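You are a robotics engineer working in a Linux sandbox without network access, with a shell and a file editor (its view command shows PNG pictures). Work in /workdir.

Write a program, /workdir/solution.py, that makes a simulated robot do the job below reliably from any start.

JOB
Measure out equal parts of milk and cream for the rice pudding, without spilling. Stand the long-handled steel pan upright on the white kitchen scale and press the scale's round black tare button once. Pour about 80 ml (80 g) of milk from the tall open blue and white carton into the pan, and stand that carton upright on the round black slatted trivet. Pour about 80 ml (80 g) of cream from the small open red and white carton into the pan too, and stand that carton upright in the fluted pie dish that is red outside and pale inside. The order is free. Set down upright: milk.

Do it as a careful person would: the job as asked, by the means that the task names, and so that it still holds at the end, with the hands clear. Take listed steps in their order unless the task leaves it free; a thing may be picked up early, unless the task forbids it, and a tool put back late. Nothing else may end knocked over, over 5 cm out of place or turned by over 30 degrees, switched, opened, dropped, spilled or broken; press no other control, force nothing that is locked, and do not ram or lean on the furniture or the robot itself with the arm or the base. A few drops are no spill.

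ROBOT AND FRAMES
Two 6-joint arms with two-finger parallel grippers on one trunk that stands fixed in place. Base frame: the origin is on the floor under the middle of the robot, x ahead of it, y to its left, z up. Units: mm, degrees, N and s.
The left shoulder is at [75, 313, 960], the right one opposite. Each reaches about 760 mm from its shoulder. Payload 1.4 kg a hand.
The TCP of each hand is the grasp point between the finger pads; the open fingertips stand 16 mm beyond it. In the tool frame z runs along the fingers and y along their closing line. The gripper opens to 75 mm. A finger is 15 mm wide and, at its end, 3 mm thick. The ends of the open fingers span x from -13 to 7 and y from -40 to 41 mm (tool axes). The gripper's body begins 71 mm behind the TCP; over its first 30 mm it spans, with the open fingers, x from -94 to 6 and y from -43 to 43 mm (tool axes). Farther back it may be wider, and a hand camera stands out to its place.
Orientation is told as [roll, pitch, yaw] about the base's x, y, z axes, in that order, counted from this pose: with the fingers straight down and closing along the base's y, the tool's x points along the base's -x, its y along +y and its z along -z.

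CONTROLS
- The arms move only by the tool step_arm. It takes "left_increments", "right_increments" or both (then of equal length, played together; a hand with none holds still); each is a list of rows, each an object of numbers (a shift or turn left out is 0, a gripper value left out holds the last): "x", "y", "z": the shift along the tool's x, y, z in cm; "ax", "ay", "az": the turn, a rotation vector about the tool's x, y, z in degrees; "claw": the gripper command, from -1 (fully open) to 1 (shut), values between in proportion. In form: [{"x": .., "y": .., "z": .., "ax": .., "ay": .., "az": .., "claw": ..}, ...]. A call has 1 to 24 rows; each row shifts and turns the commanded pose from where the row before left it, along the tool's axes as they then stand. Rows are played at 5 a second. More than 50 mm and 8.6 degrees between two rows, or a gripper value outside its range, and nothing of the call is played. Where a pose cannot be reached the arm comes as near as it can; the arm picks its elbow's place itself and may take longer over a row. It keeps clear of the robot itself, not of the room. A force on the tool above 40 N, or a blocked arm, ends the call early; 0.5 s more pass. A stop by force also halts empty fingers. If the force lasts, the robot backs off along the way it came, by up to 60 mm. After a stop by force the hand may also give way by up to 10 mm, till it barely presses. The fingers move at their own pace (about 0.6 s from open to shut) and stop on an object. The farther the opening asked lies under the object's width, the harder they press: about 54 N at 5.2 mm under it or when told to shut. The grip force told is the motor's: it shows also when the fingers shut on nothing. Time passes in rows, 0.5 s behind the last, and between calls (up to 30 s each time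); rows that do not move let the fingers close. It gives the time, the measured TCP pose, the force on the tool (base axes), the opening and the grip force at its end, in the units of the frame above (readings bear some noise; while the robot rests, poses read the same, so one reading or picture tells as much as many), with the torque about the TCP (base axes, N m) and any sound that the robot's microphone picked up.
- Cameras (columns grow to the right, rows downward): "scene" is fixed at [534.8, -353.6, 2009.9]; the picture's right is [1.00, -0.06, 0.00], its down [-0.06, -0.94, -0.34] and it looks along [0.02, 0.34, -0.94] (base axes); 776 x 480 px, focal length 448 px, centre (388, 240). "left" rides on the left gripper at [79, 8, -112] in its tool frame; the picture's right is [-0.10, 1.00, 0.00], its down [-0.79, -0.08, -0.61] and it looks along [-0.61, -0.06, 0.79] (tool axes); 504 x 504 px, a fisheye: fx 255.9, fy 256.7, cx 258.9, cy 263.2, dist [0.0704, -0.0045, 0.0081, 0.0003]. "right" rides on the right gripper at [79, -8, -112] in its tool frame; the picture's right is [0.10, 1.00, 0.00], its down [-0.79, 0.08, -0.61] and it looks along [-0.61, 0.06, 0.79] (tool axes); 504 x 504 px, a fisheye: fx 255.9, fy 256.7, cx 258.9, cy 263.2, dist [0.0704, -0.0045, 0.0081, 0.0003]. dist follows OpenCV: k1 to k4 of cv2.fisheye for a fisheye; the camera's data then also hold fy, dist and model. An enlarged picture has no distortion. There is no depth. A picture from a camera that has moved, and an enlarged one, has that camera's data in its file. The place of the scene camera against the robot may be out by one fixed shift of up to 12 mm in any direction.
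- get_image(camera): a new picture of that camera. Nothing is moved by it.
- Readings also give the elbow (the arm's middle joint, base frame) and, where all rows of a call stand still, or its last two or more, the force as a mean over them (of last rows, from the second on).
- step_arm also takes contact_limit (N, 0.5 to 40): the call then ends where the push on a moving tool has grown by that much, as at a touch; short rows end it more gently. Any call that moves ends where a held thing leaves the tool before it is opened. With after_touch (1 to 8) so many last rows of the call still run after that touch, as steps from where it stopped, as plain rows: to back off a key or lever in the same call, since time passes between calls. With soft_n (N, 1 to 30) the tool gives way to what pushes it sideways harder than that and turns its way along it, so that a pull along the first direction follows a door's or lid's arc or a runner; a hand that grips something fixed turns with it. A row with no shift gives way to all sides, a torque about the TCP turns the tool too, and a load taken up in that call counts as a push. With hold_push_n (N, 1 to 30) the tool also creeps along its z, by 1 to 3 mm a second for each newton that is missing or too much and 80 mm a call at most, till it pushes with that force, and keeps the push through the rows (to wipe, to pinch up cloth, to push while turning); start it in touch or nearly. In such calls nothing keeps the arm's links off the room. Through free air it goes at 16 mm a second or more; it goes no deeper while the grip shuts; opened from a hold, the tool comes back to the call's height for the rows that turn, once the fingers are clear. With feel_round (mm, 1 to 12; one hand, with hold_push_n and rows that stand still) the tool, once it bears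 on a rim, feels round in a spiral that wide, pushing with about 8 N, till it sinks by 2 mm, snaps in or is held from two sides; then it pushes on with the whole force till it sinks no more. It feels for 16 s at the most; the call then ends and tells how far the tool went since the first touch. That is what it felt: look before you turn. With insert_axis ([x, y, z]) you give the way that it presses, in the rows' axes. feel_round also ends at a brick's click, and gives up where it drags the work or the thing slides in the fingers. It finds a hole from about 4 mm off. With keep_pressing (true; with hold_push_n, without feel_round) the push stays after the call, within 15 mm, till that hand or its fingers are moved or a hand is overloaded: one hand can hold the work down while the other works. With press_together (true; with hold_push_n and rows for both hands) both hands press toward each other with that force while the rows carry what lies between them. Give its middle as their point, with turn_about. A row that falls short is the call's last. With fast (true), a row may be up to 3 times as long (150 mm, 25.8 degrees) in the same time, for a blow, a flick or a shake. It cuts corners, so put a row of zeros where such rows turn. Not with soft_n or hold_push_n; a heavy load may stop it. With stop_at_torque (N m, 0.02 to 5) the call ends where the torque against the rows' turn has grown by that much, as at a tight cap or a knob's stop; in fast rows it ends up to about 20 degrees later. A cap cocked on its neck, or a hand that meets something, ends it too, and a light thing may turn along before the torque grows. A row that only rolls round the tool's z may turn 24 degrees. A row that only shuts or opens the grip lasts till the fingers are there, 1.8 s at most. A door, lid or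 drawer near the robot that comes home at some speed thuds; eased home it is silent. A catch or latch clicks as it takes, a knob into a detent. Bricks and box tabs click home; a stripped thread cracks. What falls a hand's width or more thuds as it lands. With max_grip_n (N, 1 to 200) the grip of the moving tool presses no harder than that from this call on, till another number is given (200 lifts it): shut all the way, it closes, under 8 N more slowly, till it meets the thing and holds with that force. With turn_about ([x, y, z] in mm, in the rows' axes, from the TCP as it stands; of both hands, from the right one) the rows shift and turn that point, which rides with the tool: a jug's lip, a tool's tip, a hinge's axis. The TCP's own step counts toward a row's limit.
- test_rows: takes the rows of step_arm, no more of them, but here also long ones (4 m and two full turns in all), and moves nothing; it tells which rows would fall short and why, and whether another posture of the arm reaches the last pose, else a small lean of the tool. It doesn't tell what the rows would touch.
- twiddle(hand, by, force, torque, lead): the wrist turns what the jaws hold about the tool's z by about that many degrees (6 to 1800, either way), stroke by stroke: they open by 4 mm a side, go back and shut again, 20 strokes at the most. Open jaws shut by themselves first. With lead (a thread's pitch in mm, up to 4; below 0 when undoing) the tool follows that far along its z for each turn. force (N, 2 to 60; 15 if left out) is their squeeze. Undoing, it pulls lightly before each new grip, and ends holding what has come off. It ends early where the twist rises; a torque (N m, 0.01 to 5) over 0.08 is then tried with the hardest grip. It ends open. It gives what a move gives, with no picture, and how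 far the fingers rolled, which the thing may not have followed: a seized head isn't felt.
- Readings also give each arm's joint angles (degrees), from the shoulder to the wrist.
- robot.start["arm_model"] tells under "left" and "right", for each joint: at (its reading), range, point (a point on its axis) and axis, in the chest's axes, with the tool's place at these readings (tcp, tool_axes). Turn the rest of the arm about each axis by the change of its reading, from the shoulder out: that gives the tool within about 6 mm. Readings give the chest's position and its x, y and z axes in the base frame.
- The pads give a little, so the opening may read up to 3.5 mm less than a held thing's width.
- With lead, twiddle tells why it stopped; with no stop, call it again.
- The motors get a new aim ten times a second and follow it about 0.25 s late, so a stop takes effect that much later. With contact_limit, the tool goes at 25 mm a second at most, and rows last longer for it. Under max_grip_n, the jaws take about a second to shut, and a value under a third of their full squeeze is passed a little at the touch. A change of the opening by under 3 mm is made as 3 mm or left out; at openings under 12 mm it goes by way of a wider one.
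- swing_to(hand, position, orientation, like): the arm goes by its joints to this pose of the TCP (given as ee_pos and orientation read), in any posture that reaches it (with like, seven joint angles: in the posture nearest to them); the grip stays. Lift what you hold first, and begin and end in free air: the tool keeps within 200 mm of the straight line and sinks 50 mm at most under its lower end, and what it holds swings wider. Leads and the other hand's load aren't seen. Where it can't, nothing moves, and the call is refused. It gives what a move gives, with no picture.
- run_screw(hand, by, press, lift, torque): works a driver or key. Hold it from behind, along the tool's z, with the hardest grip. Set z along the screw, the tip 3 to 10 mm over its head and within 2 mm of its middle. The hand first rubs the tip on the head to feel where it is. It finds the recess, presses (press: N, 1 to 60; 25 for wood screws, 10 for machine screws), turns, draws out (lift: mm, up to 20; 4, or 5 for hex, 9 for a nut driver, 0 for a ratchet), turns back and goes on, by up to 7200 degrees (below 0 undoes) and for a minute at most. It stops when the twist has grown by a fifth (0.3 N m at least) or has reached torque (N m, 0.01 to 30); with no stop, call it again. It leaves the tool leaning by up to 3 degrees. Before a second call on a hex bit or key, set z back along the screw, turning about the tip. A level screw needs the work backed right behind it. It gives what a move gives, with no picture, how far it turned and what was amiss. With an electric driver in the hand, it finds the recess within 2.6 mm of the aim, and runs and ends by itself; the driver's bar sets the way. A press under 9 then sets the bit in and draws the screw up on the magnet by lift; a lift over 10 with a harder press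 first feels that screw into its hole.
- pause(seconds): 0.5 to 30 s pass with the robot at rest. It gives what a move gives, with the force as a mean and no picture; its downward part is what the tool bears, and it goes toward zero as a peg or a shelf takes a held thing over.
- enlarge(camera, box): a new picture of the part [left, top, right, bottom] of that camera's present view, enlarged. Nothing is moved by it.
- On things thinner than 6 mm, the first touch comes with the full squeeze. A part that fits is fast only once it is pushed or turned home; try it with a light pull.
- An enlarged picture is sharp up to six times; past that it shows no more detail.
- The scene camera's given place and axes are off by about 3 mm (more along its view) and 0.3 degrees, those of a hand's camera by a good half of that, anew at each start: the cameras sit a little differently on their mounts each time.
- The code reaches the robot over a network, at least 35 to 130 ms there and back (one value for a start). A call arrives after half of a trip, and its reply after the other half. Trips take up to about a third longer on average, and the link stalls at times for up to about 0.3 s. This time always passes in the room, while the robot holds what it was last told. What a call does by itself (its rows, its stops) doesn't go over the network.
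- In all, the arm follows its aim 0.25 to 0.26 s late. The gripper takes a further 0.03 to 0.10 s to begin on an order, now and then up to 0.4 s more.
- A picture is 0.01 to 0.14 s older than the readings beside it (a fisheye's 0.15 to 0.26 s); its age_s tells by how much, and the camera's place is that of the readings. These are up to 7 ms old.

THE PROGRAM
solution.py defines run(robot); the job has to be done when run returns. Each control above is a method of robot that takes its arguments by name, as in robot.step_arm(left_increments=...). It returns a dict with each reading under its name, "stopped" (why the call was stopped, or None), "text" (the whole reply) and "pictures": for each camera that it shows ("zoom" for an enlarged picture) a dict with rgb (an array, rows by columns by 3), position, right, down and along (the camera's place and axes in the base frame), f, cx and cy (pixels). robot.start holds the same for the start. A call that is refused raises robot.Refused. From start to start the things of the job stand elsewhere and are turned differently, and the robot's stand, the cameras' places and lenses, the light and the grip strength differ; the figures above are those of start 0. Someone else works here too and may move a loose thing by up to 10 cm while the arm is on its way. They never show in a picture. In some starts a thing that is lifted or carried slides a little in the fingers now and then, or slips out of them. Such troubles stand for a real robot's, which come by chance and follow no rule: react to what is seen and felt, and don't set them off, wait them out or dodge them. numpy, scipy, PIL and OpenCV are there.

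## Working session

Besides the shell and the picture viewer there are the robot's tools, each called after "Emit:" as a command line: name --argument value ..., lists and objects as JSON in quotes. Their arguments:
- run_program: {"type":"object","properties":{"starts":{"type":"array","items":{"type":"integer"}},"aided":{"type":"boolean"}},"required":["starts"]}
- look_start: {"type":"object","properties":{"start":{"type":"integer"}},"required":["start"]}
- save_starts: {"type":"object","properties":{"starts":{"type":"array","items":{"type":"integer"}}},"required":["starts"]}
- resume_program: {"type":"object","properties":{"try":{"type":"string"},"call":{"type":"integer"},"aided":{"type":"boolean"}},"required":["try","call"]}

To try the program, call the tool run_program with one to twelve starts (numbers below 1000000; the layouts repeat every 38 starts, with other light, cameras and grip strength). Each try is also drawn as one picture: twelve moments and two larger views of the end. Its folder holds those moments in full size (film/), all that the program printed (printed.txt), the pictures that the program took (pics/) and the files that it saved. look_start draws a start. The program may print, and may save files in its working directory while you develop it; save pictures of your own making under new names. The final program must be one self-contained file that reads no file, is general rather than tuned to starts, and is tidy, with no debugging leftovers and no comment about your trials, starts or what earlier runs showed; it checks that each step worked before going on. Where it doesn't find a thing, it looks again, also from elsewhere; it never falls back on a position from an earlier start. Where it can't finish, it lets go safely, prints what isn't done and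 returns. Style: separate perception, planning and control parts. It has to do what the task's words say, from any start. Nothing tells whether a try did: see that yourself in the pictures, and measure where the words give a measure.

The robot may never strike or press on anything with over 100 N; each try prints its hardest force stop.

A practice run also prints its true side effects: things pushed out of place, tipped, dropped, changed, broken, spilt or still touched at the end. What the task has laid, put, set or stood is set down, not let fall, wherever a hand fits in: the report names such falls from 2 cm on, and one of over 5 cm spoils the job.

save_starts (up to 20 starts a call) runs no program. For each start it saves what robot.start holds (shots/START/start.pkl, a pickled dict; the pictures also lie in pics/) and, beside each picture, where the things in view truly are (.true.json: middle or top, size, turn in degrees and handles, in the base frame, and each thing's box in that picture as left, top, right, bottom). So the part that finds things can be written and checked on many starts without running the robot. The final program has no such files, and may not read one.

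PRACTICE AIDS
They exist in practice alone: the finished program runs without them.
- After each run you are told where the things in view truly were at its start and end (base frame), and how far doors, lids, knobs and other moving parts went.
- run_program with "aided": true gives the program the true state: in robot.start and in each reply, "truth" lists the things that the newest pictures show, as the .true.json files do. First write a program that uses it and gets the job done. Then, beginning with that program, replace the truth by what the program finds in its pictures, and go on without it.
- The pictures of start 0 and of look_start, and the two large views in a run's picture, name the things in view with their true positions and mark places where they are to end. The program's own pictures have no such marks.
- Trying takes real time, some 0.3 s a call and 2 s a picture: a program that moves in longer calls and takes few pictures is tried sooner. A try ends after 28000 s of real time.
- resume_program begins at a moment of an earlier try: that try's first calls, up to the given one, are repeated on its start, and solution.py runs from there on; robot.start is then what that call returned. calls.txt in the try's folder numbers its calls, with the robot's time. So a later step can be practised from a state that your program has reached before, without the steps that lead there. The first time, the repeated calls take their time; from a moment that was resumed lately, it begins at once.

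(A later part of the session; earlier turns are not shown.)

```bash
cd /workdir && cat src/g_job.py
```

```text
# ---------------------------------------------------------------------------
# The job
# ---------------------------------------------------------------------------

PORTION, SHORTFALL, DRY_TILT = 80.0, 4.0, 48.0
STANDS = {"pan": "scale", "milk": "trivet", "cream": "dish"}
SUPPORTS = {"scale": (PLATFORM, 36.0), "trivet": (TRIVET_TOP * UP, 42.0), "dish": (DISH_FLOOR * UP, 66.0)}
LOADS = {"pan": (3.8, (18.0, 0.0, 38.0)), "milk": (2.0, (0.0, 0.0, 80.0)), "cream": (1.8, (0.0, 0.0, 50.0))}
SURVEY = np.array([(0, -18, 76, 80, 0, 0), (28, -18, 76, 80, -10, -25), (30, 5, 50, 79, -25, 15), (0, 10, 36, 78, 0, 0),
                   (-30, 0, 58, 79, 25, -15), (-28, -30, 82, 78, 10, 25), (0, -27, 100, 48, 0, 0)], float)
MAX_SETBACKS, MAX_STEPS, AWKWARD = 20, 60, 35.0


def survey_joints(side, number):
    sign = -1.0 if side == "left" else 1.0
    return SURVEY[number] * (sign, 1, 1, 1, -sign, sign) + (10, 0, 0, 0, 90, 0)


class Job:
    """Does whichever step is due, and gets over setbacks by looking and planning anew."""

    def __init__(self, robot):
        self.world = World()
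        self.body = Body(robot, self.world)
        self.counter, self.random = np.empty((0, 2)), np.random.default_rng(0)
        self.views, self.seen, self.checked, self.faint, self.blind_spots = [], set(), set(), set(), []
        self.tared, self.finished, self.zero, self.poured = False, False, {}, {}

    # Knowing where things are

    def room(self, side, parked=False):
        joints = {side: survey_joints(side, 0) for side in SIDES} if parked else self.body.joints()
        return Room(self.world, side, self.counter, joints, self.body.gaps())

    def stands(self, name):
        """Whether a thing rests on its stand."""
        if name in self.world.holder or not {name, STANDS[name]} <= set(self.world.anchor):
            return False
        middle, radius = SUPPORTS[STANDS[name]]
        offset = (inverse(self.world.pose(STANDS[name])) @ self.world.pose(name))[:3, 3] - middle
        return length(offset[:2]) < radius and abs(offset[2]) < 6.0

    def note_ground(self):
        self.counter = np.vstack([self.counter, footprints(self.world)])
        self.counter = self.counter[ConvexHull(self.counter).vertices]

    def survey(self):
        """Look over the counter from several sides, to learn the arms' errors and find the things."""
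        body, views = self.body, []
        raised = {side: shift(z=max(0.0, 1015.0 - arm.reading[2, 3])) @ arm.reading for side, arm in body.arms.items()}
        body.swing({side: arm_joints(side, raised[side]).clip(JOINT_MIN, JOINT_MAX) for side in SIDES})
        for side in SIDES:
            body.home(side, survey_joints(side, 0))
        for number in (*range(1, len(SURVEY)), 0):
            body.swing({side: survey_joints(side, number) for side in SIDES})
            views += body.views()
        calibrate(self.world, views)
        if not [name for name in MODELS if detect(self.world, name, views, POOR_FIT)]:
            raise Trouble("none of the things is found")
        self.note_ground()

    def place(self, name):
        """Where the foot of a thing is."""
        return self.world.placed(name, self.views[0])[:3, 3]

    def look(self, closely=None):
        """Follow the things in new pictures, and break off the step if two looks agree that one has been moved."""
        world, body, before, earlier, suspects = self.world, self.body, self.world.copy(), self.views, []
        for _ in range(2):
            if suspects:
                world.adopt(before)
                body.wait(2.0)
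            self.views = body.views()
            close_ups = [body.close_up(side, self.place(closely) + 30.0 * UP, 150.0) for side in SIDES if closely]
            self.seen, gone = observe(world, earlier, self.views + [view for view in close_ups if view])
            suspects = [name for name in suspects if name not in self.seen]
            suspects = displaced(before, world) + [name for name in gone if name not in self.faint] + suspects
            if not suspects:
                return
        self.note_ground()
        raise Lost(suspects[0])

    def need(self, name):
        """Make sure that a thing is where it is thought to be."""
        if name not in self.seen | self.checked:
            self.body.wait(1.5)
            self.look(closely=name)
            if name not in self.seen:
                raise Lost(name)

    def find(self, name):
        """Look at a thing from several places with a free hand, and if need be all over the counter."""
        world, views = self.world, []
        self.look()
        places = [self.place(name)] if name in world.anchor else []
        for place in places + [np.array([560.0, y, COUNTER]) for y in (280.0, -280.0, 0.0)]:
            room = min((self.room(side) for side in SIDES if not self.body.load(side)),
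                       key=lambda room: abs(room.facing(place)))
            lookouts = Lookouts(room, place + 30.0 * UP, (30.0, 42.0, 55.0), (25.0, 12.0))
            for tool in lookouts.rank(room.neighbour, room.neighbour)[1][:3]:
                self.body.set_gap(room.side, OPENING)
                self.travel(room.side, tool)
                views = views[-6:] + self.views
                if len(views) > 2 and name not in world.holder and detect(world, name, views):
                    self.seen.add(name)
                    break
            if name in self.seen:
                self.checked.add(name)
                if places and length(self.place(name) - places[0]) < 10.0:
                    self.faint.add(name)
                return self.note_ground()
        raise Trouble(f"the {name} is not found standing upright")

    def weigh(self, sides=SIDES):
        """What the scale shows to the first hand that can read it, or None."""
        for side in sides:
            view = self.body.close_up(side, carry(self.world.pose("scale"), DISPLAY[None])[0], 42.0)
            grams = view and read_display(self.world, view)
            if grams is not None:
                return grams
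        return None

    def watch(self, side, lookouts):
        """Take a hand to a lookout from which it reads the scale, and give the reading."""
        fresh = [tool for tool in lookouts if all(length(tool[:3, 3] - spot) > 40.0 for spot in self.blind_spots)]
        self.body.set_gap(side, OPENING)
        for tool in fresh or lookouts:
            self.travel(side, tool)
            grams = self.weigh([side])
            if grams is not None:
                return grams
            self.blind_spots.append(tool[:3, 3])
        raise Setback("the scale's display cannot be read")

    # Moving

    def travel(self, side, goal):
        """Take a hand through free room to a pose, looking at each stop."""
        body, load = self.body, self.body.load(side)
        states = route(self.room(side), body.tool(side), goal, body.arms[side].gap, load, self.random)
        for start, end in zip(states, states[1:]):
            pieces = int(span(start, end) / 300.0) + 1
            for state in between(start, end, np.arange(1, pieces + 1) / pieces):
                body.go(side, hand_pose(*state), CARRY_SPEED if load else FREE_SPEED)
                self.look()
                if load and differ(load[1], self.world.pose(load[0]), 14.0, 12.0):
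                    drop = (body.tool(side) @ (load[1] - self.world.pose(load[0])))[2, 3]
                    body.go(side, shift(z=max(drop, 0.0)) @ body.tool(side))
                    raise Setback(f"the {load[0]} has slid in the fingers")

    def park(self, side):
        if abs(self.body.arms[side].aim - survey_joints(side, 0)).max() > 3.0:
            self.travel(side, self.world.tool(side, survey_joints(side, 0)))
        self.body.set_gap(side, OPENING)

    # Steps

    def take(self, name):
        """Grip a thing and lift it."""
        world, body, stand, pour = self.world, self.body, STANDS[name], self.to_pour(name)
        room = self.room("left" if world.pose(name)[1, 3] > 0 else "right", parked=True)
        cost, side, grip = plan_grip(room, name, stand, pour)
        if not cost < AWKWARD:
            cost, side, grip = plan_grip(room, name, None, False)
        if side is None:
            raise Trouble(f"the {name} is out of reach")
        self.park(other(side))
        way = plan_way_out(self.room(side), name, world.pose(name), inverse(grip), STANDOFF)[1]
        body.set_gap(side, opening(name))
        self.travel(side, drawn_back(world.pose(name) @ grip, way, STANDOFF))
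        self.need(name)
        for _ in range(2):
            body.go(side, drawn_back(world.pose(name) @ grip, way, 0.0))
            body.trim(side)
            self.look()
        self.need(name)
        body.go(side, drawn_back(world.pose(name) @ grip, way, 0.0))
        body.go(side, world.pose(name) @ grip)
        body.set_gap(side, 0.0)
        if not body.holds(side, name):
            body.set_gap(side, opening(name))
            body.go(side, drawn_back(body.tool(side), way, STANDOFF))
            raise Lost(name)
        off = to_vector(inverse(world.tool(side, body.arms[side].joints)) @ world.pose(name) @ grip)
        self.lift(side, name, to_pose(off * (1, 0, 1, 0, 1, 0)) @ inverse(grip))

    def lift(self, side, name, held):
        """Lift a gripped thing, and put it back if it slips in the fingers."""
        world, body, arm = self.world, self.body, self.body.arms[side]
        pose, start, gap = world.pose(name), body.tool(side), arm.gap
        world.put(name, held, side)
        self.views = body.views()
        arm.point = carry(held, np.array([LOADS[name][1]]))[0]
        body.bear(side, LOADS[name][0] - 0.0098 * self.poured.get(name, 0.0))
        body.go(side, shift(z=LIFT) @ start)
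        body.trim(side, 3, weighing=True)
        self.look()
        slide = to_vector(inverse(held) @ world.pose(name))
        borne = arm.force > 0.5 * LOADS[name][0] if name == "pan" else name in self.seen
        if not (borne and abs(arm.gap - gap) < 2.0 and length(slide[:3]) < 18.0):
            body.go(side, shift(z=min(max(-slide[2], 0.0), LIFT)) @ start, 0.5 * NEAR_SPEED)
            body.bear(side, 0.0)
            self.release(name, pose)
            raise Lost(name)

    def release(self, name, pose):
        """Let go of a held thing that rests at a pose, and draw the hand back."""
        world, body, side, held = self.world, self.body, self.world.holder[name], self.world.pose(name)
        arm = body.arms[side]
        arm.force = 0.0
        body.play(side, [arm.joints] * 2)
        world.put(name, pose)
        body.set_gap(side, opening(name))
        way = plan_way_out(self.room(side), name, body.tool(side) @ held, held, 20.0)[1]
        body.go(side, drawn_back(body.tool(side), way, 20.0))

    def leave(self, name, stand, place):
        """Set a held thing down and let go; place gives its pose by the latest pictures."""
        world, body, side = self.world, self.body, self.world.holder[name]

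        def tool(height):
            return shift(z=height) @ place() @ inverse(world.pose(name))

        self.travel(side, tool(HOVER[stand]))
        if stand in MODELS:
            self.need(stand)
        body.go(side, tool(20.0))
        body.trim(side, weighing=True)
        self.look()
        body.go(side, tool(16.0))
        body.go(side, tool(-4.0), 0.5 * NEAR_SPEED)
        body.bear(side, -0.3, 5)
        pose = world.tool(side, body.arms[side].joints) @ world.pose(name)
        gap = pose[2, 3] - place()[2, 3]
        if abs(gap) > 12.0:
            world.put(name, world.pose(name) @ shift(z=-gap), side)
            body.bear(side, LOADS[name][0])
            body.go(side, tool(HOVER[stand]))
            raise Setback(f"the {name} does not come to rest on the {stand} where it should")
        self.release(name, upright(pose, place()[2, 3]))
        self.look()
        self.park(side)
        self.need(name)

    def tare(self):
        """Press the tare button, and see that the display goes to zero."""
        world, body = self.world, self.body
        plans = {side: plan_press(self.room(side, parked=True)) for side in SIDES}
        side = min(SIDES, key=lambda side: plans[side][0] + (side == "left"))
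        cost, press = plans[side]
        if np.isinf(cost):
            raise Trouble("the tare button is out of reach")

        def tool(height):
            return over_button(world.pose("scale"), press, height)

        self.park(other(side))
        body.set_gap(side, 0.0)
        self.travel(side, tool(80.0))
        if self.weigh([side, other(side)]) != 0:
            self.need("scale")
            for height in (35.0, 14.0):
                body.go(side, tool(height))
                body.trim(side)
                self.look()
            self.need("scale")
            body.arms[side].point = FINGERTIP
            body.go(side, tool(8.0))
            body.go(side, tool(-3.0), 0.5 * NEAR_SPEED)
            body.bear(side, -3.5, 4)
            body.bear(side, 0.0, 3)
            body.go(side, tool(14.0))
            body.go(side, tool(80.0))
            body.wait(3.0)
            self.look()
        for _ in range(3):
            grams = self.weigh([side, other(side)])
            if grams is None:
                room = self.room(side)
                grams = self.watch(side, room.display_lookouts.rank(room.neighbour, room.neighbour)[1])
            if abs(grams) <= 1:
                self.tared = True
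                return
            body.wait(2.0)
        raise Setback("the scale has not gone to zero")

    def pour(self, name, way, limit, lookouts):
        """Pour a portion from a held carton while the other hand watches the display."""
        world, body, side = self.world, self.body, self.world.holder[name]
        grams = self.watch(other(side), lookouts)
        zero, tilt = self.zero.setdefault(name, grams), 0.0

        def tool(tilts):
            return pouring(name, world.pose("pan"), way, tilts) @ inverse(world.pose(name))

        def tip(goal, speed=None):
            nonlocal tilt
            parts = eased(min(int(np.pi / 2 * abs(goal - tilt) / speed / ROW_TIME) + 2, ROWS_PER_CALL)) if speed else [1.0]
            tilts, tilt = between(tilt, goal, parts), goal
            body.follow(side, tool(tilts))

        def read(last):
            for _ in range(2):
                grams = self.weigh([other(side)])
                if grams is not None and -14.0 <= grams - zero - last <= 45.0:
                    body.arms[side].force -= 0.0098 * (grams - zero - last)
                    return grams - zero
            self.blind_spots.append(body.tool(other(side))[:3, 3])
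            raise Setback("the scale's display cannot be read")

        self.travel(side, tool(np.array(0.0)))
        self.need("pan")
        try:
            tip(DRY_TILT, 22.0)
            body.trim(side, weighing=True)
            self.look()
            body.go(side, tool(np.array(DRY_TILT)))
            grams = read(grams - zero)
            while grams < PORTION - SHORTFALL and tilt < limit:
                doser, waited = Doser(MODELS[name], PORTION, grams, body.time), 0
                while not doser.enough() and waited < 8:
                    tip(min(tilt + doser.step(tilt), limit))
                    doser.note(read(doser.grams), body.time)
                    waited += tilt >= limit and doser.rate < 0.5
                if waited < 8:
                    tip(tilt - min(doser.degrees(tilt, 6.0), 7.0), 6.0)
                body.wait(1.0)
                grams = read(doser.grams)
            self.poured[name] = grams
        finally:
            for goal, speed in ((max(tilt - 25.0, DRY_TILT), 10.0), (DRY_TILT, 20.0), (0.0, 22.0)):
                with contextlib.suppress(Setback):
                    if name in world.holder:
                        tip(min(tilt, goal), speed)
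        body.trim(side, weighing=True)
        self.look()

    def to_pour(self, name):
        return name in CARTONS and name not in self.poured

    def use(self, name):
        """Do what is due with a held thing, or else set it aside to take it better."""
        world, stand, held = self.world, STANDS[name], self.world.pose(name)
        room = self.room(world.holder[name])
        if self.to_pour(name) and self.stands("pan"):
            cost, *plan = plan_pour(room, name, held)
            if cost < AWKWARD and inverse(held)[2, 3] < MODELS[name].height - 10.0:
                return self.pour(name, *plan)
        else:
            if stand not in world.anchor:
                raise Lost(stand)
            cost, pose = plan_stand(self.room(room.side, parked=True), name, held, stand)
            if cost < AWKWARD:
                if plan_stand(room, name, held, stand)[0] > cost + 1.0 or stand == "scale":
                    self.park(other(room.side))
                return self.leave(name, stand, lambda: world.pose(stand) @ pose)
        self.park(other(room.side))
        cost, spot = plan_spot(self.room(room.side, parked=True), name, held, stand, self.to_pour(name))
        if np.isinf(cost):
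            raise Trouble(f"there is no way to go on with the {name}")
        return self.leave(name, "counter", lambda: spot)

    def step(self):
        """Do the step that is due."""
        if not len(self.counter):
            return self.survey()
        for name in self.world.holder:
            return self.use(name)
        for name, stand in STANDS.items():
            for thing in {name, stand} - set(self.world.anchor):
                raise Lost(thing)
            if self.to_pour(name) or not self.stands(name):
                return self.take(name)
            if not self.tared:
                return self.tare()
        for side in SIDES:
            self.park(side)
        self.look()
        self.finished = all(map(self.stands, STANDS))

    def work(self):
        setbacks, lost = 0, None
        for _ in range(MAX_STEPS):
            try:
                if lost:
                    self.find(lost)
                else:
                    self.step()
                    self.checked.clear()
                lost = None
            except Setback as setback:
                lost, setbacks = setback.args[0] if isinstance(setback, Lost) else lost, setbacks + 1
                if setbacks > MAX_SETBACKS:
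                    raise
            if self.finished:
                return
        raise Trouble("it takes too many steps")

    def let_go(self):
        """Stand whatever is held where it is safe, and draw the hands back."""
        for name, side in list(self.world.holder.items()):
            for _ in range(3):
                with contextlib.suppress(Trouble):
                    if name in self.world.holder:
                        spot = plan_spot(self.room(side), name, self.world.pose(name))[1]
                        if spot is not None:
                            self.leave(name, "counter", lambda: spot)
        for side in SIDES:
            with contextlib.suppress(Trouble):
                if len(self.counter) and not self.body.load(side):
                    self.park(side)

    def undone(self):
        """What is not done, in words."""
        missing = [f"the {name} is not on the {STANDS[name]}" for name in STANDS if not self.stands(name)]
        missing += [] if self.tared else ["the scale is not tared"]
        return missing + [f"{self.poured.get(name, 0):.0f} g of {name} are measured out, not {PORTION:.0f} g"
                          for name in CARTONS if abs(self.poured.get(name, 0) - PORTION) > 10.0]


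def run(robot):
    job = Job(robot)
    try:
        job.work()
    except (Trouble, robot.Refused) as trouble:
        print(f"Stopped: {'cannot see the ' if isinstance(trouble, Lost) else ''}{trouble}.")
        job.let_go()
    missing = job.undone()
    print("Not done: " + "; ".join(missing) + "." if missing else
          "Done: {milk:.0f} g of milk and {cream:.0f} g of cream are in the pan.".format(**job.poured))
```

```bash
cd /workdir && cat src/f_control.py
```

```text
# ---------------------------------------------------------------------------
# Control
# ---------------------------------------------------------------------------

STIFFNESS = np.array([80.0, 80.0, 80.0, 10.0, 10.0, 10.0])
FRICTION = np.array([0.2, 0.7, 0.55, 0.35, 0.25, 0.3])
FINGERS_DOWN = turn("y", 180.0)
ROW_TIME, ROWS_PER_CALL = 0.2, 24
FREE_SPEED, CARRY_SPEED, NEAR_SPEED = 190.0, 130.0, 55.0


def eased(count):
    return (1.0 - np.cos(np.pi * np.arange(1, count + 1) / count)) / 2


class Arm:
    """Turns joint aims into rows, making up for the joints' friction and give.

    force is the weight that the tool is to bear, acting at point in its frame.
    """

    def __init__(self, side, reply):
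        self.side, self.claw, self.force, self.point = side, -1.0, 0.0, np.zeros(3)
        self.read(reply)
        self.restart(self.joints)

    def read(self, reply):
        roll, pitch, yaw = reply[self.side + "_orientation"]
        attitude = turn("z", yaw) @ turn("y", pitch) @ turn("x", roll) @ FINGERS_DOWN
        self.reading = shift(*reply[self.side + "_ee_pos"]) @ attitude
        self.joints = np.delete(reply[self.side + "_joint angles"], 2)
        self.gap = reply[self.side + "_finger_gap"]

    def restart(self, aim):
        """Go on from joint angles at which the arm is at rest."""
        self.aim, self.bias, self.sense = aim, np.zeros(6), np.zeros(6)
        self.command = arm_frames(self.side, aim - self.force * self.give(aim))[-1]

    def give(self, joints):
        """The degrees by which the joints give under each newton of weight."""
        nudged = arm_frames(self.side, joints + 0.01 * np.eye(7, 6))[-1]
        heights = carry(nudged, self.point[None])[:, 0, 2] / 1000.0
        return np.degrees((heights[6] - heights[:6]) / np.radians(0.01) / STIFFNESS)

    def rows(self, aim):
        """The rows that lead to the next aim."""
        self.sense = np.where(abs(aim - self.aim) > 0.03, np.sign(aim - self.aim), self.sense)
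        self.aim, rows = aim, []
        goal = arm_frames(self.side, aim + self.bias + self.sense * FRICTION - self.force * self.give(aim))[-1]
        step = to_vector(inverse(self.command) @ goal)
        for left in range(int(max(length(step[:3]) / 47.0, length(step[3:]) / 8.3)) + 1, 0, -1):
            step = to_vector(inverse(self.command) @ goal) / left
            self.command = self.command @ to_pose(step)
            values = (*step[:3] / 10.0, *step[3:], self.claw)
            rows.append(dict(zip(("x", "y", "z", "ax", "ay", "az", "claw"), map(float, values))))
        return rows

    def correct(self, weighing):
        """Take up what the joints are off their aim; tells whether there was anything to take up."""
        error = self.aim - self.joints
        off = abs(error) > 0.16
        self.sense = np.where(off, np.sign(error), self.sense)
        if weighing:
            give = self.give(self.aim)
            extra = -0.8 * (give / FRICTION) @ (error / FRICTION) / np.sum((give / FRICTION) ** 2)
            extra = np.clip(extra, -1.5, 1.5)
            self.force, error = self.force + extra, error + extra * give
        self.bias = np.clip(self.bias + 0.85 * off * error, -4.0, 4.0)
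        return off.any()


class Body:
    """Moves the arms to true poses, takes the pictures and notices when a load is lost."""

    def __init__(self, robot, world):
        self.robot, self.world, self.time = robot, world, robot.start["time"]
        self.arms = {side: Arm(side, robot.start) for side in SIDES}
        self.lenses = {side: self._view(side, robot.start, side) for side in SIDES}

    def joints(self):
        return {side: arm.joints for side, arm in self.arms.items()}

    def gaps(self):
        return {side: arm.gap for side, arm in self.arms.items()}

    def tool(self, side):
        """The true pose that a tool is aimed at."""
        return self.world.tool(side, self.arms[side].aim)

    def load(self, side):
        return next(((name, self.world.pose(name)) for name, holder in self.world.holder.items() if holder == side), None)

    def holds(self, side, name):
        return abs(self.arms[side].gap - MODELS[name].width) < 4.5

    def _read(self, reply):
        self.time = reply["time"]
        for arm in self.arms.values():
            arm.read(reply)

    def _send(self, rows):
        count = max(map(len, rows.values()))
        for first in range(0, count, ROWS_PER_CALL):
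            reply = self.robot.step_arm(**{side + "_increments": (part + [{}] * count)[first:count][:ROWS_PER_CALL]
                                           for side, part in rows.items()})
            self._read(reply)
            stopped = reply["stopped"] or ("out of reach" in reply["text"] and "it is out of reach")
            self._check_loads()
            if stopped:
                for side in rows:
                    self._settle(side)
                raise Setback(f"a move was stopped: {stopped}")

    def _settle(self, side):
        """Hold an arm where it has got to."""
        with contextlib.suppress(self.robot.Refused):
            self.home(side, self.arms[side].joints)

    def _check_loads(self):
        for name, side in list(self.world.holder.items()):
            if not self.holds(side, name):
                pose = self.world.tool(side, self.arms[side].joints) @ self.world.pose(name)
                self.world.put(name, upright(pose, COUNTER))
                self.arms[side].force = 0.0
                self._settle(side)
                raise Lost(name)

    def play(self, side, aims):
        self._send({side: [row for aim in aims for row in self.arms[side].rows(aim)]})

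    def home(self, side, joints):
        """Move an arm to joint angles by an absolute command, from which the rows then count exactly."""
        self.arms[side].restart(joints)
        tool = self.arms[side].command
        attitude = Rotation.from_matrix((tool @ FINGERS_DOWN)[:3, :3]).as_euler("xyz", degrees=True)
        self._read(self.robot.swing_to(hand=side, position=tool[:3, 3].tolist(), orientation=attitude.tolist(),
                                       like=np.insert(joints, 2, 0.0).tolist()))

    def swing(self, goals):
        """Move both arms by their joints."""
        count = int(max(abs(goals[side] - self.arms[side].aim).max() for side in SIDES) / 3.4) + 3
        self._send({side: [row for aim in between(arm.aim, goals[side], eased(count)) for row in arm.rows(aim)]
                    for side, arm in self.arms.items()})

    def follow(self, side, tools):
        """Take a tool through true poses, one for each row."""
        aims = self.world.joints(side, tools)
        reached = ((aims > JOINT_MIN - 4.0) & (aims < JOINT_MAX + 3.0)).all(1)
        if not reached[-1]:
            raise Setback(f"a pose is out of the {side} arm's reach")
        self.play(side, aims[reached])

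    def go(self, side, tool, speed=NEAR_SPEED):
        """Move a tool straight to a true pose, gently from rest to rest."""
        start, goal = hand_state(self.tool(side)), hand_state(tool)
        joint_way = np.nan_to_num(abs(self.world.joints(side, tool) - self.arms[side].aim)).max()
        count = int(np.pi / 2 * max(span(start, goal) / speed / ROW_TIME, joint_way / 5.5)) + 2
        pieces = -(-count // ROWS_PER_CALL)
        for piece in range(pieces):
            self.follow(side, hand_pose(*between(start, goal, (piece + eased(count // pieces)) / pieces).T))

    def trim(self, side, rounds=2, weighing=False):
        """Bring the joints onto their aim."""
        arm = self.arms[side]
        for _ in range(rounds):
            if arm.correct(weighing):
                self.play(side, [arm.aim] * 2)

    def bear(self, side, force, rows=4):
        """Change the weight that a tool bears bit by bit; below zero it presses down."""
        arm, steps = self.arms[side], []
        for arm.force in np.linspace(arm.force, force, rows + 1)[1:]:
            steps += arm.rows(arm.aim)
        self._send({side: steps})

    def set_gap(self, side, gap):
        arm = self.arms[side]
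        claw = 1.0 - 2.0 * gap / OPENING
        if claw != arm.claw:
            arm.claw = claw
            self.play(side, [arm.aim] * 5)

    def wait(self, seconds):
        self._read(self.robot.pause(seconds=seconds))
        self._check_loads()

    def _view(self, side, reply, picture):
        return View(side, reply["pictures"][picture], self.joints(), self.gaps())

    def views(self):
        """A picture from each hand, taken once the arms are still."""
        for _ in range(5):
            before = self.joints()
            self.wait(0.5)
            if all(abs(joints - before[side]).max() < 0.25 for side, joints in self.joints().items()):
                break
        self.lenses = {side: self._view(side, self.robot.get_image(camera=side), side) for side in SIDES}
        return list(self.lenses.values())

    def close_up(self, side, point, radius):
        """An enlarged picture of a ball around a point, or None if it lies outside the camera's view."""
        lens = self.lenses[side]
        inside = carry(inverse(self.world.tool(side, self.arms[side].joints) @ lens.mount), point[None])
        if inside[0, 2] < 0.6 * length(inside[0]):
            return None
        half = np.clip(1.2 * radius * lens.focus[0] / length(inside[0]), 42.0, 110.0)
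        box = (lens.pixels(inside)[0] + [[-half], [half]]).clip(0, len(lens.rgb)).ravel()
        return self._view(side, self.robot.enlarge(camera=side, box=[int(edge) for edge in box]), "zoom")


class Doser:
    """Tells from the weight poured so far how to tilt a carton next."""

    UNSETTLED = 7.0  # grams that the display only shows once the liquid has come to rest

    def __init__(self, model, portion, grams, time):
        self.model, self.goal, self.grams, self.time = model, portion - self.UNSETTLED, grams, time
        self.first, self.rate, self.flowing = grams, 0.0, False

    def note(self, grams, time):
        self.rate += 0.7 * (max(grams - self.grams, 0.0) / (time - self.time) - self.rate)
        self.grams, self.time = grams, time
        self.flowing |= abs(grams - self.first) >= 2.0

    def enough(self):
        return self.flowing and self.grams + 0.9 * self.rate >= self.goal

    def surface(self, tilt):
        """The length of the liquid's surface when it is level with the lip."""
        depth = self.model.width if tilt < 90.0 else self.model.width / 2 - self.model.lip[0]
        return min(self.model.height, depth / max(abs(np.cos(np.radians(tilt))), 1e-3))

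    def degrees(self, tilt, head):
        """The change of tilt that raises the liquid at the lip by so many mm."""
        return np.degrees(2.0 * head / self.surface(tilt))

    def step(self, tilt):
        if not self.flowing:
            return min(self.degrees(tilt, 2.5 if self.goal - self.grams > 35.0 else 0.8), 3.5)
        wanted = np.clip((self.goal - self.grams) / 3.5, 2.0, 6.0)
        sinking = 1000.0 * wanted / (self.model.width * self.surface(tilt))
        return np.clip(self.degrees(tilt, 0.8 * sinking + 0.2 * (wanted - self.rate)), -3.0, 2.0)
```

```bash
cd /workdir && cat src/e_planning.py
```

```text
# ---------------------------------------------------------------------------
# Planning
# ---------------------------------------------------------------------------

JOINT_MIN = np.array([-110.0, -75.0, 22.0, -82.0, 8.0, -116.0])
JOINT_MAX = np.array([110.0, 110.0, 165.0, 84.0, 172.0, 116.0])
OWN_GROUND = np.array([(-100.0, -580.0), (450.0, -580.0), (450.0, 580.0), (-100.0, 580.0)])
COLUMNS = np.array([(-20.0, 0.0, 90.0), (60.0, 300.0, 70.0), (60.0, -300.0, 70.0)])
TIGHT, ROOMY, ELBOW_ROOM, LIFT, STANDOFF = 5.0, 30.0, 32.0, 45.0, 40.0
TILTS = np.array([0.0, 18.0, 35.0, 50.0, 65.0, 80.0, 92.0, 102.0, 109.0, 116.0, 123.0, 130.0])
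CARTON_GRIPS = {"milk": ((115, 14), (115, 6), (130, 14), (130, 6), (115, 24), (130, 34)),
                "cream": ((78, 22), (86, 16), (70, 28), (94, 12), (100, 7), (86, 30), (62, 34))}
HOVER = {"counter": LIFT, "scale": 30.0, "trivet": 30.0, "dish": 62.0}


def footprints(world):
    """Points of the counter that the job's things show to be free of other things."""
    points = [carry(world.pose(name), MODELS[name].skin) for name in world.resting()]
    if "scale" in world.anchor:
        points.append(carry(world.pose("scale"), PLATFORM + [(250.0, -40.0, 0.0), (250.0, 40.0, 0.0)]))
    return np.vstack(points)[:, :2]


class Room:
    """All that one arm has to keep clear of.

    counter holds points whose hull lies on the counter and is free of unknown
    things; the arm stays between that and the robot. joints and gaps are the
    present readings of both arms.
    """

    def __init__(self, world, side, counter, joints, gaps, partner=None):
        frames = world.frames(other(side), joints[other(side)])
        self.world, self.side, self.neighbour = world, side, arm_balls(frames, gaps[other(side)])
        self.partner = partner or Room(world, other(side), counter, joints, gaps, self)
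        self.things = {name: frames[-1] @ world.pose(name) if name in world.holder else world.pose(name)
                       for name in world.anchor if world.holder.get(name) != side}
        self.counter, self.fence = ConvexHull(counter), ConvexHull(np.vstack([OWN_GROUND, counter])).equations

    def overhang(self, points):
        """How far points lie outside the known part of the counter."""
        return (points @ self.counter.equations[:, :2].T + self.counter.equations[:, 2]).max(-1)

    def balls(self, joints, gap, load=None):
        """The balls of the arm, after those of its load; a load is (name, pose in the tool's frame)."""
        frames = self.world.frames(self.side, joints)
        balls = arm_balls(frames, gap)
        if load:
            skin = np.pad(carry(load[1], MODELS[load[0]].skin), ((0, 0), (0, 1)))
            balls = np.concatenate([place_balls(frames[-1], skin), balls], -2)
        return balls

    def _clearance(self, joints, gap, load, touched):
        balls = self.balls(joints, gap, load)
        points, working = balls[..., :3], len(MODELS[load[0]].skin) if load else FINGER_BALLS
        fence = -(points[..., :2] @ self.fence[:, :2].T + self.fence[:, 2]).max(-1)
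        nearest = np.minimum(fence + 15.0, ball_distance(points, self.neighbour[COARSE_BALLS]) - ELBOW_ROOM)
        for x, y, radius in COLUMNS:
            nearest[:, :-6] = np.minimum(nearest[:, :-6], length(points[:, :-6, :2] - (x, y)) - radius)
        for name in ("counter", *self.things):
            if load and name == load[0]:
                continue
            gaps = points[..., 2] - COUNTER if name == "counter" else MODELS[name].distance(self.things[name], points)
            if name in touched:
                gaps[:, :working] = np.inf
            nearest = np.minimum(nearest, gaps)
        return (nearest - balls[..., 3]).min(-1)

    def measure(self, tools, gap, load=None, touched=(), whole=0):
        """Clearance in mm and the joints' slack in degrees at tool poses.

        The load, or else the fingers, may touch the things named in touched.
        With whole, paths whose first so many poses are not all in reach are skipped.
        """
        joints = self.world.joints(self.side, tools)
        slack = np.nan_to_num(np.minimum(joints - JOINT_MIN, JOINT_MAX - joints).min(-1), nan=-1.0)
        usable = slack > 0
        if whole:
            usable &= usable[..., :whole].all(-1, keepdims=True)
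        clearance, chosen = np.full(slack.shape, -999.0), joints[usable]
        if len(chosen):
            parts = np.array_split(chosen, len(chosen) // 400 + 1)
            clearance[usable] = np.concatenate([self._clearance(part, gap, load, touched) for part in parts])
        return clearance, slack

    def cost(self, tools, gap, load=None, touched=(), whole=0):
        """How cramped and strained tool poses are; infinite where they are impossible."""
        clearance, slack = self.measure(tools, gap, load, touched, whole)
        elbow = np.nan_to_num(np.minimum(arm_joints(self.side, tools), self.world.joints(self.side, tools))[..., 2], nan=10.0)
        cost = ((ROOMY - clearance).clip(0) / 8.0) ** 2 + ((15.0 - slack).clip(0) / 7.0) ** 2
        return np.where(clearance > TIGHT, cost + ((42.0 - elbow).clip(0) / 5.0) ** 2, np.inf)

    def display_lookouts(self):
        return Lookouts(self, carry(self.things["scale"], DISPLAY[None])[0], (28.0, 38.0, 48.0, 60.0), (10.0, -8.0))

    def facing(self, point):
        """The heading from this arm's shoulder to a point."""
        return heading(point[:2] - COLUMNS[1 + SIDES.index(self.side), :2])


class Lookouts:
    """Tool poses from which an arm's camera has a clear sight of a point.

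    rises are the angles of the sight over the counter, and the tool points lower by one of two dips.
    """

    def __init__(self, room, target, rises, dips):
        azimuth, rise, distance, twist, dip = table(
            np.arange(-120.0, 121.0, 12.0), rises, (270.0, 330.0, 400.0, 470.0), (0.0, -25.0, 25.0), dips)
        eyes = target - distance[:, None] * hand_pose(yaw=azimuth, dip=rise)[:, :3, 2]
        tools = hand_pose(*eyes.T, azimuth + twist, (rise + dip).clip(max=75.0)) @ shift(*-LENS)
        costs = room.cost(tools, OPENING) + (distance / np.sin(np.radians(rise)) / 400.0) ** 2
        chosen = np.arange(0, len(costs), 6) + costs.reshape(-1, 6).argmin(1)
        chosen = chosen[costs[chosen] < 9.0]
        self.tools, self.costs = tools[chosen], costs[chosen]
        self.rays = between(target, eyes[chosen], np.linspace(0.1, 1.0, 14))
        self.balls = room.balls(room.world.joints(room.side, self.tools), OPENING)[:, COARSE_BALLS]
        self.sight = np.full(len(chosen), np.inf)
        for name, pose in room.things.items():
            if len(chosen) and MODELS[name].distance(pose, target[None])[0] > 10.0:
                self.sight = np.minimum(self.sight, MODELS[name].distance(pose, self.rays).min(0) + 15.0)

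    def rank(self, screens, neighbours):
        """The cost of the best lookout, and the good ones in order, given balls that hide and balls to keep off."""
        if not len(self.tools):
            return np.inf, []
        screens, neighbours = (balls.reshape(-1, 4)[::2] for balls in (screens, neighbours))
        sight = np.minimum(self.sight, ball_distance(self.rays, screens).min(0))
        costs = self.costs + np.where(sight > 20.0, ((50.0 - sight).clip(0) / 10.0) ** 2, np.inf)
        balls = self.balls[np.isfinite(costs)]
        gaps = (ball_distance(balls[..., :3], neighbours) - balls[..., 3]).min(1)
        costs[np.isfinite(costs)] += np.where(gaps > 50.0, ((75.0 - gaps).clip(0) / 12.0) ** 2, np.inf)
        chosen = []
        for k in costs.argsort()[:np.isfinite(costs).sum()]:
            if len(chosen) < 4 and all(length(self.rays[3, k] - self.rays[3, j]) > 25.0 for j in chosen):
                chosen.append(k)
        return costs.min(), list(self.tools[chosen])


SWEEP = np.array([1.0, 1.0, 1.0, 3.0, 3.0, 2.0])


def span(start, end):
    """The length of a move between hand states, with turns counted by their sweep."""
    return length((end - start) * SWEEP)


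def shortest_chain(states, tolls, passable):
    """The numbers of the states on the cheapest way from the first to the second, or None.

    A link is only tested once it lies on the cheapest way.
    """
    count = len(states)
    spans, near = cKDTree(states * SWEEP).query(states * SWEEP, min(count, 18))
    firsts = np.repeat(np.arange(count), near.shape[1])
    links = csr_matrix((spans.ravel() * (tolls[firsts] + tolls[near.ravel()]), (firsts, near.ravel())), (count, count))
    links, tested = links.maximum(links.T), {}
    for _ in range(300):
        costs, before = dijkstra(links, indices=0, return_predecessors=True)
        if costs[1] > 1e6:
            break
        chain = [1]
        while chain[0]:
            chain.insert(0, before[chain[0]])
        for a, b in set(zip(chain, chain[1:])) - set(tested):
            tested[a, b] = passable(states[a], states[b])
            if not tested[a, b]:
                links[a, b] = links[b, a] = 1e7
        if all(tested[link] for link in zip(chain, chain[1:])):
            return chain
    return None


def tighten(states, price, passable, nudges):
    """Make a way cheaper by dropping and nudging its inner states."""
    states = list(states)
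    for turn_number, nudge in enumerate(nudges):
        if len(states) > 2:
            k = 1 + turn_number % (len(states) - 2)
            before, state, after = states[k - 1:k + 2]
            now = price(before, state) + price(state, after)
            if price(before, after) < now + 40.0 and passable(before, after):
                del states[k]
            elif (price(before, state + nudge) + price(state + nudge, after) < now
                  and passable(before, state + nudge) and passable(state + nudge, after)):
                states[k] = state + nudge
    return np.array(states)


def route(room, start, goal, gap, load, random):
    """Hand states from one tool pose to another, joined by straight moves through free room.

    A load is kept low and over the counter where that is possible.
    """
    ends = np.array([hand_state(start), hand_state(goal)])
    spare = room.measure(np.array([start, goal]), gap, load)[0].clip(-100.0) - 3.0
    wide = np.array([190.0, 190.0, 30.0, 40.0, 0.0 if load else 20.0, 0.0])

    def free(states):
        allowed = (spare + 0.2 * length(states[:, None, :3] - ends[:, :3])).min(1).clip(max=margin)
        return room.measure(hand_pose(*states.T), gap, load)[0] >= allowed

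    def passable(a, b):
        return free(between(a, b, np.linspace(0.0, 1.0, int(span(a, b) / 14.0) + 3)[1:])).all()

    def tolls(states):
        if not load:
            return np.ones(len(states))
        overhang = room.overhang((hand_pose(*states.T) @ load[1])[:, :2, 3])
        return 1.0 + (states[:, 2] - ends[:, 2].max()).clip(0) / 40.0 + (overhang.clip(0) / 20.0) ** 2

    def price(a, b):
        return span(a, b) * tolls(between(a, b, np.linspace(0.0, 1.0, 9))).mean()

    for margin, count in ((ROOMY - 4.0, 2500), (20.0, 7000), (13.0, 12000)):
        if passable(*ends):
            return ends
        states = random.uniform(ends.min(0) - wide, ends.max(0) + wide, (count, 6))
        states[:, 2] += (150.0 if load else 220.0) * random.random(count) ** 2
        nearby = np.repeat(ends, 100, 0) + random.normal(0.0, 0.2, (200, 6)) * wide + (0, 0, 25, 0, 0, 0)
        states = np.vstack([nearby, states])
        states = np.vstack([ends, states[free(states)]])
        chain = shortest_chain(states, tolls(states), passable)
        if chain:
            return tighten(states[chain], price, passable, random.normal(0.0, 0.12, (400 if load else 60, 6)) * wide)
    raise Setback(f"the {room.side} arm finds no free way")


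def grips(name, faces=4):
    """Tool poses in a thing's frame that hold it, and how unwelcome each is.

    The pan is pinched at its rim, away from its handle and its lip. A carton
    is taken by two faces.
    """
    if name == "pan":
        place, hand, dip = table(np.r_[45:226:10, 315], (-1.0, 1.0), (22.0, 27.0, 35.0))
        poses = (turn("z", place + 90.0 * hand) @ shift(5.5, -62.8 * hand, 61.0)
                 @ turn("x", 10.0 * hand) @ hand_pose(dip=dip))
        return poses, abs(dip - 27.0) / 3.0
    face, k = table(90.0 * np.arange(faces), np.arange(len(CARTON_GRIPS[name])))
    height, dip = np.array(CARTON_GRIPS[name], float)[k].T
    return turn("z", face) @ hand_pose(-4.0, 0.0, height, dip=dip), 0.25 * k


def opening(name):
    return 34.0 if name == "pan" else OPENING


def ways_out(name, held):
    """Shifts in a gripping tool's frame that just take its open fingers clear of the thing."""
    grip = inverse(held)
    if name == "pan":
        return [42.0 * held[:3, 2]]
    back = -UP * (MODELS[name].width / 2 + 28.0) / length(grip[:2, 2])
    return [back] if name == "milk" else [back, held[:3, 2] * (MODELS[name].lip[2] + 24.0 - grip[2, 3])]


def drawn_back(tool, way, beyond):
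    """A gripping tool drawn back along a way out, and farther by so many mm."""
    return tool @ shift(*np.multiply.outer(way, 1.0 + np.asarray(beyond) / length(way)))


def plan_way_out(room, name, pose, held, beyond):
    """The cost of the best way out from a grip on a thing that stands at a pose, and that way."""
    things, ways = room.things, ways_out(name, held)
    room.things = {**things, name: pose}
    tools = [drawn_back(pose @ inverse(held), way, (-length(way), 0.0, beyond)) for way in ways]
    costs = room.cost(np.array(tools), opening(name), None, (name,), 3).max(1) + 0.5 * np.arange(len(ways))
    room.things = things
    return costs.min(), ways[costs.argmin()]


def handling_cost(room, name, poses, held, stand=None):
    """The cost of leaving a thing at each pose on a stand or, with no stand, of taking it from there."""
    touched = ("counter", stand) if stand else ("counter", *room.things)
    tools = shift(z=np.array([0.0, HOVER.get(stand, LIFT)])) @ (poses @ inverse(held))[:, None]
    cost = room.cost(tools, MODELS[name].width, (name, held), touched, 2).max(1)
    for k in np.flatnonzero(np.isfinite(cost)):
        cost[k] = max(cost[k], plan_way_out(room, name, poses[k], held, 20.0 if stand else STANDOFF)[0])
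    return cost


def plan_stand(room, name, held, stand):
    """The cost of standing a held thing on its stand, and its pose there in the stand's frame."""
    base = room.things[stand]
    facing = room.facing(base[:3, 3]) - heading(base[:3, 0])
    if stand == "scale":
        yaw, offset = table(np.arange(-70.0, 71.0, 7.0), (0.0, 12.0, 24.0))
        poses = shift(*PLATFORM) @ turn("z", facing) @ shift(-offset) @ turn("z", yaw - facing)
        unwelcome = (yaw / 22.0) ** 2 + (offset / 10.0) ** 2
    else:
        offsets, height = ((0.0, 20.0, 35.0, 50.0), DISH_FLOOR) if stand == "dish" else ((0.0, 12.0, 24.0), TRIVET_TOP)
        azimuth, offset = table(facing + np.arange(-75.0, 76.0, 12.5), offsets)
        poses = turn("z", azimuth) @ shift(-offset, 0.0, height) @ turn("z", -heading(inverse(held)[:3, 2]))
        unwelcome = 3.0 * (offset / offsets[-1]) ** 2
    costs = unwelcome + handling_cost(room, name, base @ poses, held, stand)
    return costs.min(), poses[costs.argmin()]


def pouring(name, pan, way, tilts):
    """Poses of a carton tilted over the pan; way is (heading of the pour, the carton's spin, lip's height)."""
    model, (direction, spin, height) = MODELS[name], way
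    attitude, angle = turn("z", direction) @ turn("y", tilts), np.radians(tilts)
    lowest = model.lip[2] * np.cos(angle) + (0.55 * model.width - model.lip[0]) * np.sin(angle)
    z = np.maximum(PAN_HEIGHT + height + np.interp(tilts, (50.0, 70.0, 90.0), (42.0, 14.0, 0.0)), lowest + LIFT - 10.0)
    before = np.interp(tilts, (0.0, 50.0, 90.0), (135.0, 32.0, 18.0))
    lip = shift(*pan[:3, 3]) @ turn("z", direction) @ shift(-before, 0.0, z) @ turn("z", -direction)
    return lip @ attitude @ shift(*-model.lip) @ turn("z", spin)


def plan_pour(room, name, held):
    """The best way to pour from a held carton as cost, way, greatest tilt and the poses for the watching hand."""
    model, pan, load = MODELS[name], room.things["pan"], (name, held)
    direction, twist, height = table(np.arange(0.0, 360.0, 12.0), (-90, -75, -60, -40, 40, 60, 75, 90),
                                     (40.0, 52.0, 66.0, 82.0))
    ways = np.c_[direction, twist - heading(inverse(held)[:3, 2]), height]
    cartons = pouring(name, pan, ways.T[:, :, None], TILTS)
    tools = cartons @ inverse(held)
    costs = room.cost(tools, model.width, load, (), np.sum(TILTS < 105.0))
    likely = np.isfinite(costs[:, 0])
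    lips = (cartons[likely] @ turn("z", -ways[likely, 1:2]) @ shift(*model.lip))[..., None, :3, 3]
    stream = carry(inverse(tools[likely]), lips - np.outer(np.arange(0.0, 120.0, 8.0), UP))
    dry = ball_distance(stream, hand_balls(model.width)).min(-1) + np.interp(TILTS, (50.0, 80.0), (20.0, 0.0))
    costs[likely] += np.where(dry > 5.0, ((20.0 - dry).clip(0) / 6.0) ** 2, np.inf)
    left_inside = model.width / 2000.0 * (model.width / 2 - 11.0) ** 2 / np.tan(np.radians((TILTS - 90.0).clip(0.1)))
    costs = np.maximum.accumulate(costs, axis=1) + np.where(TILTS > 100.0, (left_inside / 16.0) ** 2, np.inf)
    costs += ((height[:, None] - 40.0) / 16.0) ** 2
    best = np.inf, None, None, None
    for k in costs.min(1).argsort():
        if costs[k].min() + 1.0 >= best[0]:
            break
        last = costs[k].argmin()
        sweep = room.balls(room.world.joints(room.side, tools[k, :last + 1]), model.width, load)
        watching, lookouts = room.partner.display_lookouts.rank(sweep[3:], sweep)
        best = min(best, (costs[k, last] + watching, ways[k], TILTS[last], lookouts), key=lambda entry: entry[0])
    return best


def onward_cost(room, name, held, stand, pour):
    """The cost of what is to be done with a held thing."""
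    cost = plan_stand(room, name, held, stand)[0] if stand in room.things else 0.0
    if pour and np.isfinite(cost):
        cost += plan_pour(room, name, held)[0]
    return cost


def plan_grip(first, name, stand, pour):
    """The cost, arm and grip that best serve to take a thing, pour from it if need be and stand it."""
    (poses, unwelcome), best = grips(name), (np.inf, None, None)
    for room in (first, first.partner):
        costs = unwelcome + [handling_cost(room, name, room.things[name][None], inverse(grip))[0] for grip in poses]
        for k in costs.argsort():
            if costs[k] < best[0]:
                cost = costs[k] + onward_cost(room, name, inverse(poses[k]), stand, pour)
                best = min(best, (cost, room.side, poses[k]), key=lambda entry: entry[0])
    return best


def plan_spot(room, name, held, stand=None, pour=False):
    """The cost of leaving a held thing on a free spot from where it can be taken better, and its pose there."""
    x, y = table(*map(np.arange, room.counter.min_bound, room.counter.max_bound, (35.0, 35.0)))
    free = room.overhang(np.c_[x, y]) < -25.0
    for rival in set(room.things) - {name}:
        free &= MODELS[rival].distance(room.things[rival], np.c_[x, y, np.full(len(x), COUNTER + 9.0)]) > 55.0
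    spot, yaw = table(np.flatnonzero(free), np.arange(0.0, 360.0, 15.0))
    poses = shift(x[spot], y[spot], COUNTER) @ turn("z", yaw)
    costs = handling_cost(room, name, poses, held, "counter")
    costs += length(poses[:, :2, 3] - room.partner.things[name][:2, 3]) / 100.0
    poses, costs = poses[np.isfinite(costs)], costs[np.isfinite(costs)]
    if stand and len(poses):
        options = [(unwelcome + onward_cost(taker, name, inverse(grip), stand, pour), taker, grip)
                   for taker in (room, room.partner) for grip, unwelcome in zip(*grips(name, faces=1))]
        onward, taker, grip = min(options, key=lambda entry: entry[0])
        ways = turn("z", np.arange(0.0, 360.0, MODELS[name].symmetry)) @ grip
        costs += onward + np.min([handling_cost(taker, name, poses, inverse(way)) for way in ways], 0)
    return (costs.min(), poses[costs.argmin()]) if len(poses) else (np.inf, None)


def over_button(scale, press, heights):
    """Tool poses over the tare button: straight up at first, then back along the fingers."""
    return shift(z=np.minimum(heights, 14.0)) @ scale @ press @ shift(z=np.minimum(14.0 - heights, 0.0))


def plan_press(room):
    """The cost of pressing the tare button, and the tool's pose for it in the scale's frame."""
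    scale = room.things["scale"]
    yaw, dip = table(np.arange(-90.0, 91.0, 10.0), (32.0, 40.0, 48.0, 55.0, 62.0))
    poses = hand_pose(*BUTTON, yaw, dip) @ shift(*-FINGERTIP)
    tools = over_button(scale, poses[:, None], np.array([0.0, 14.0, 40.0, 80.0]))
    costs = room.cost(tools, 0.0, None, ("counter", "scale")).max(1) + ((dip - 55.0) / 10.0) ** 2
    costs += (wrap(yaw + heading(scale[:3, 0]) - room.facing(scale[:3, 3])) / 30.0) ** 2
    return costs.min(), poses[costs.argmin()]
```

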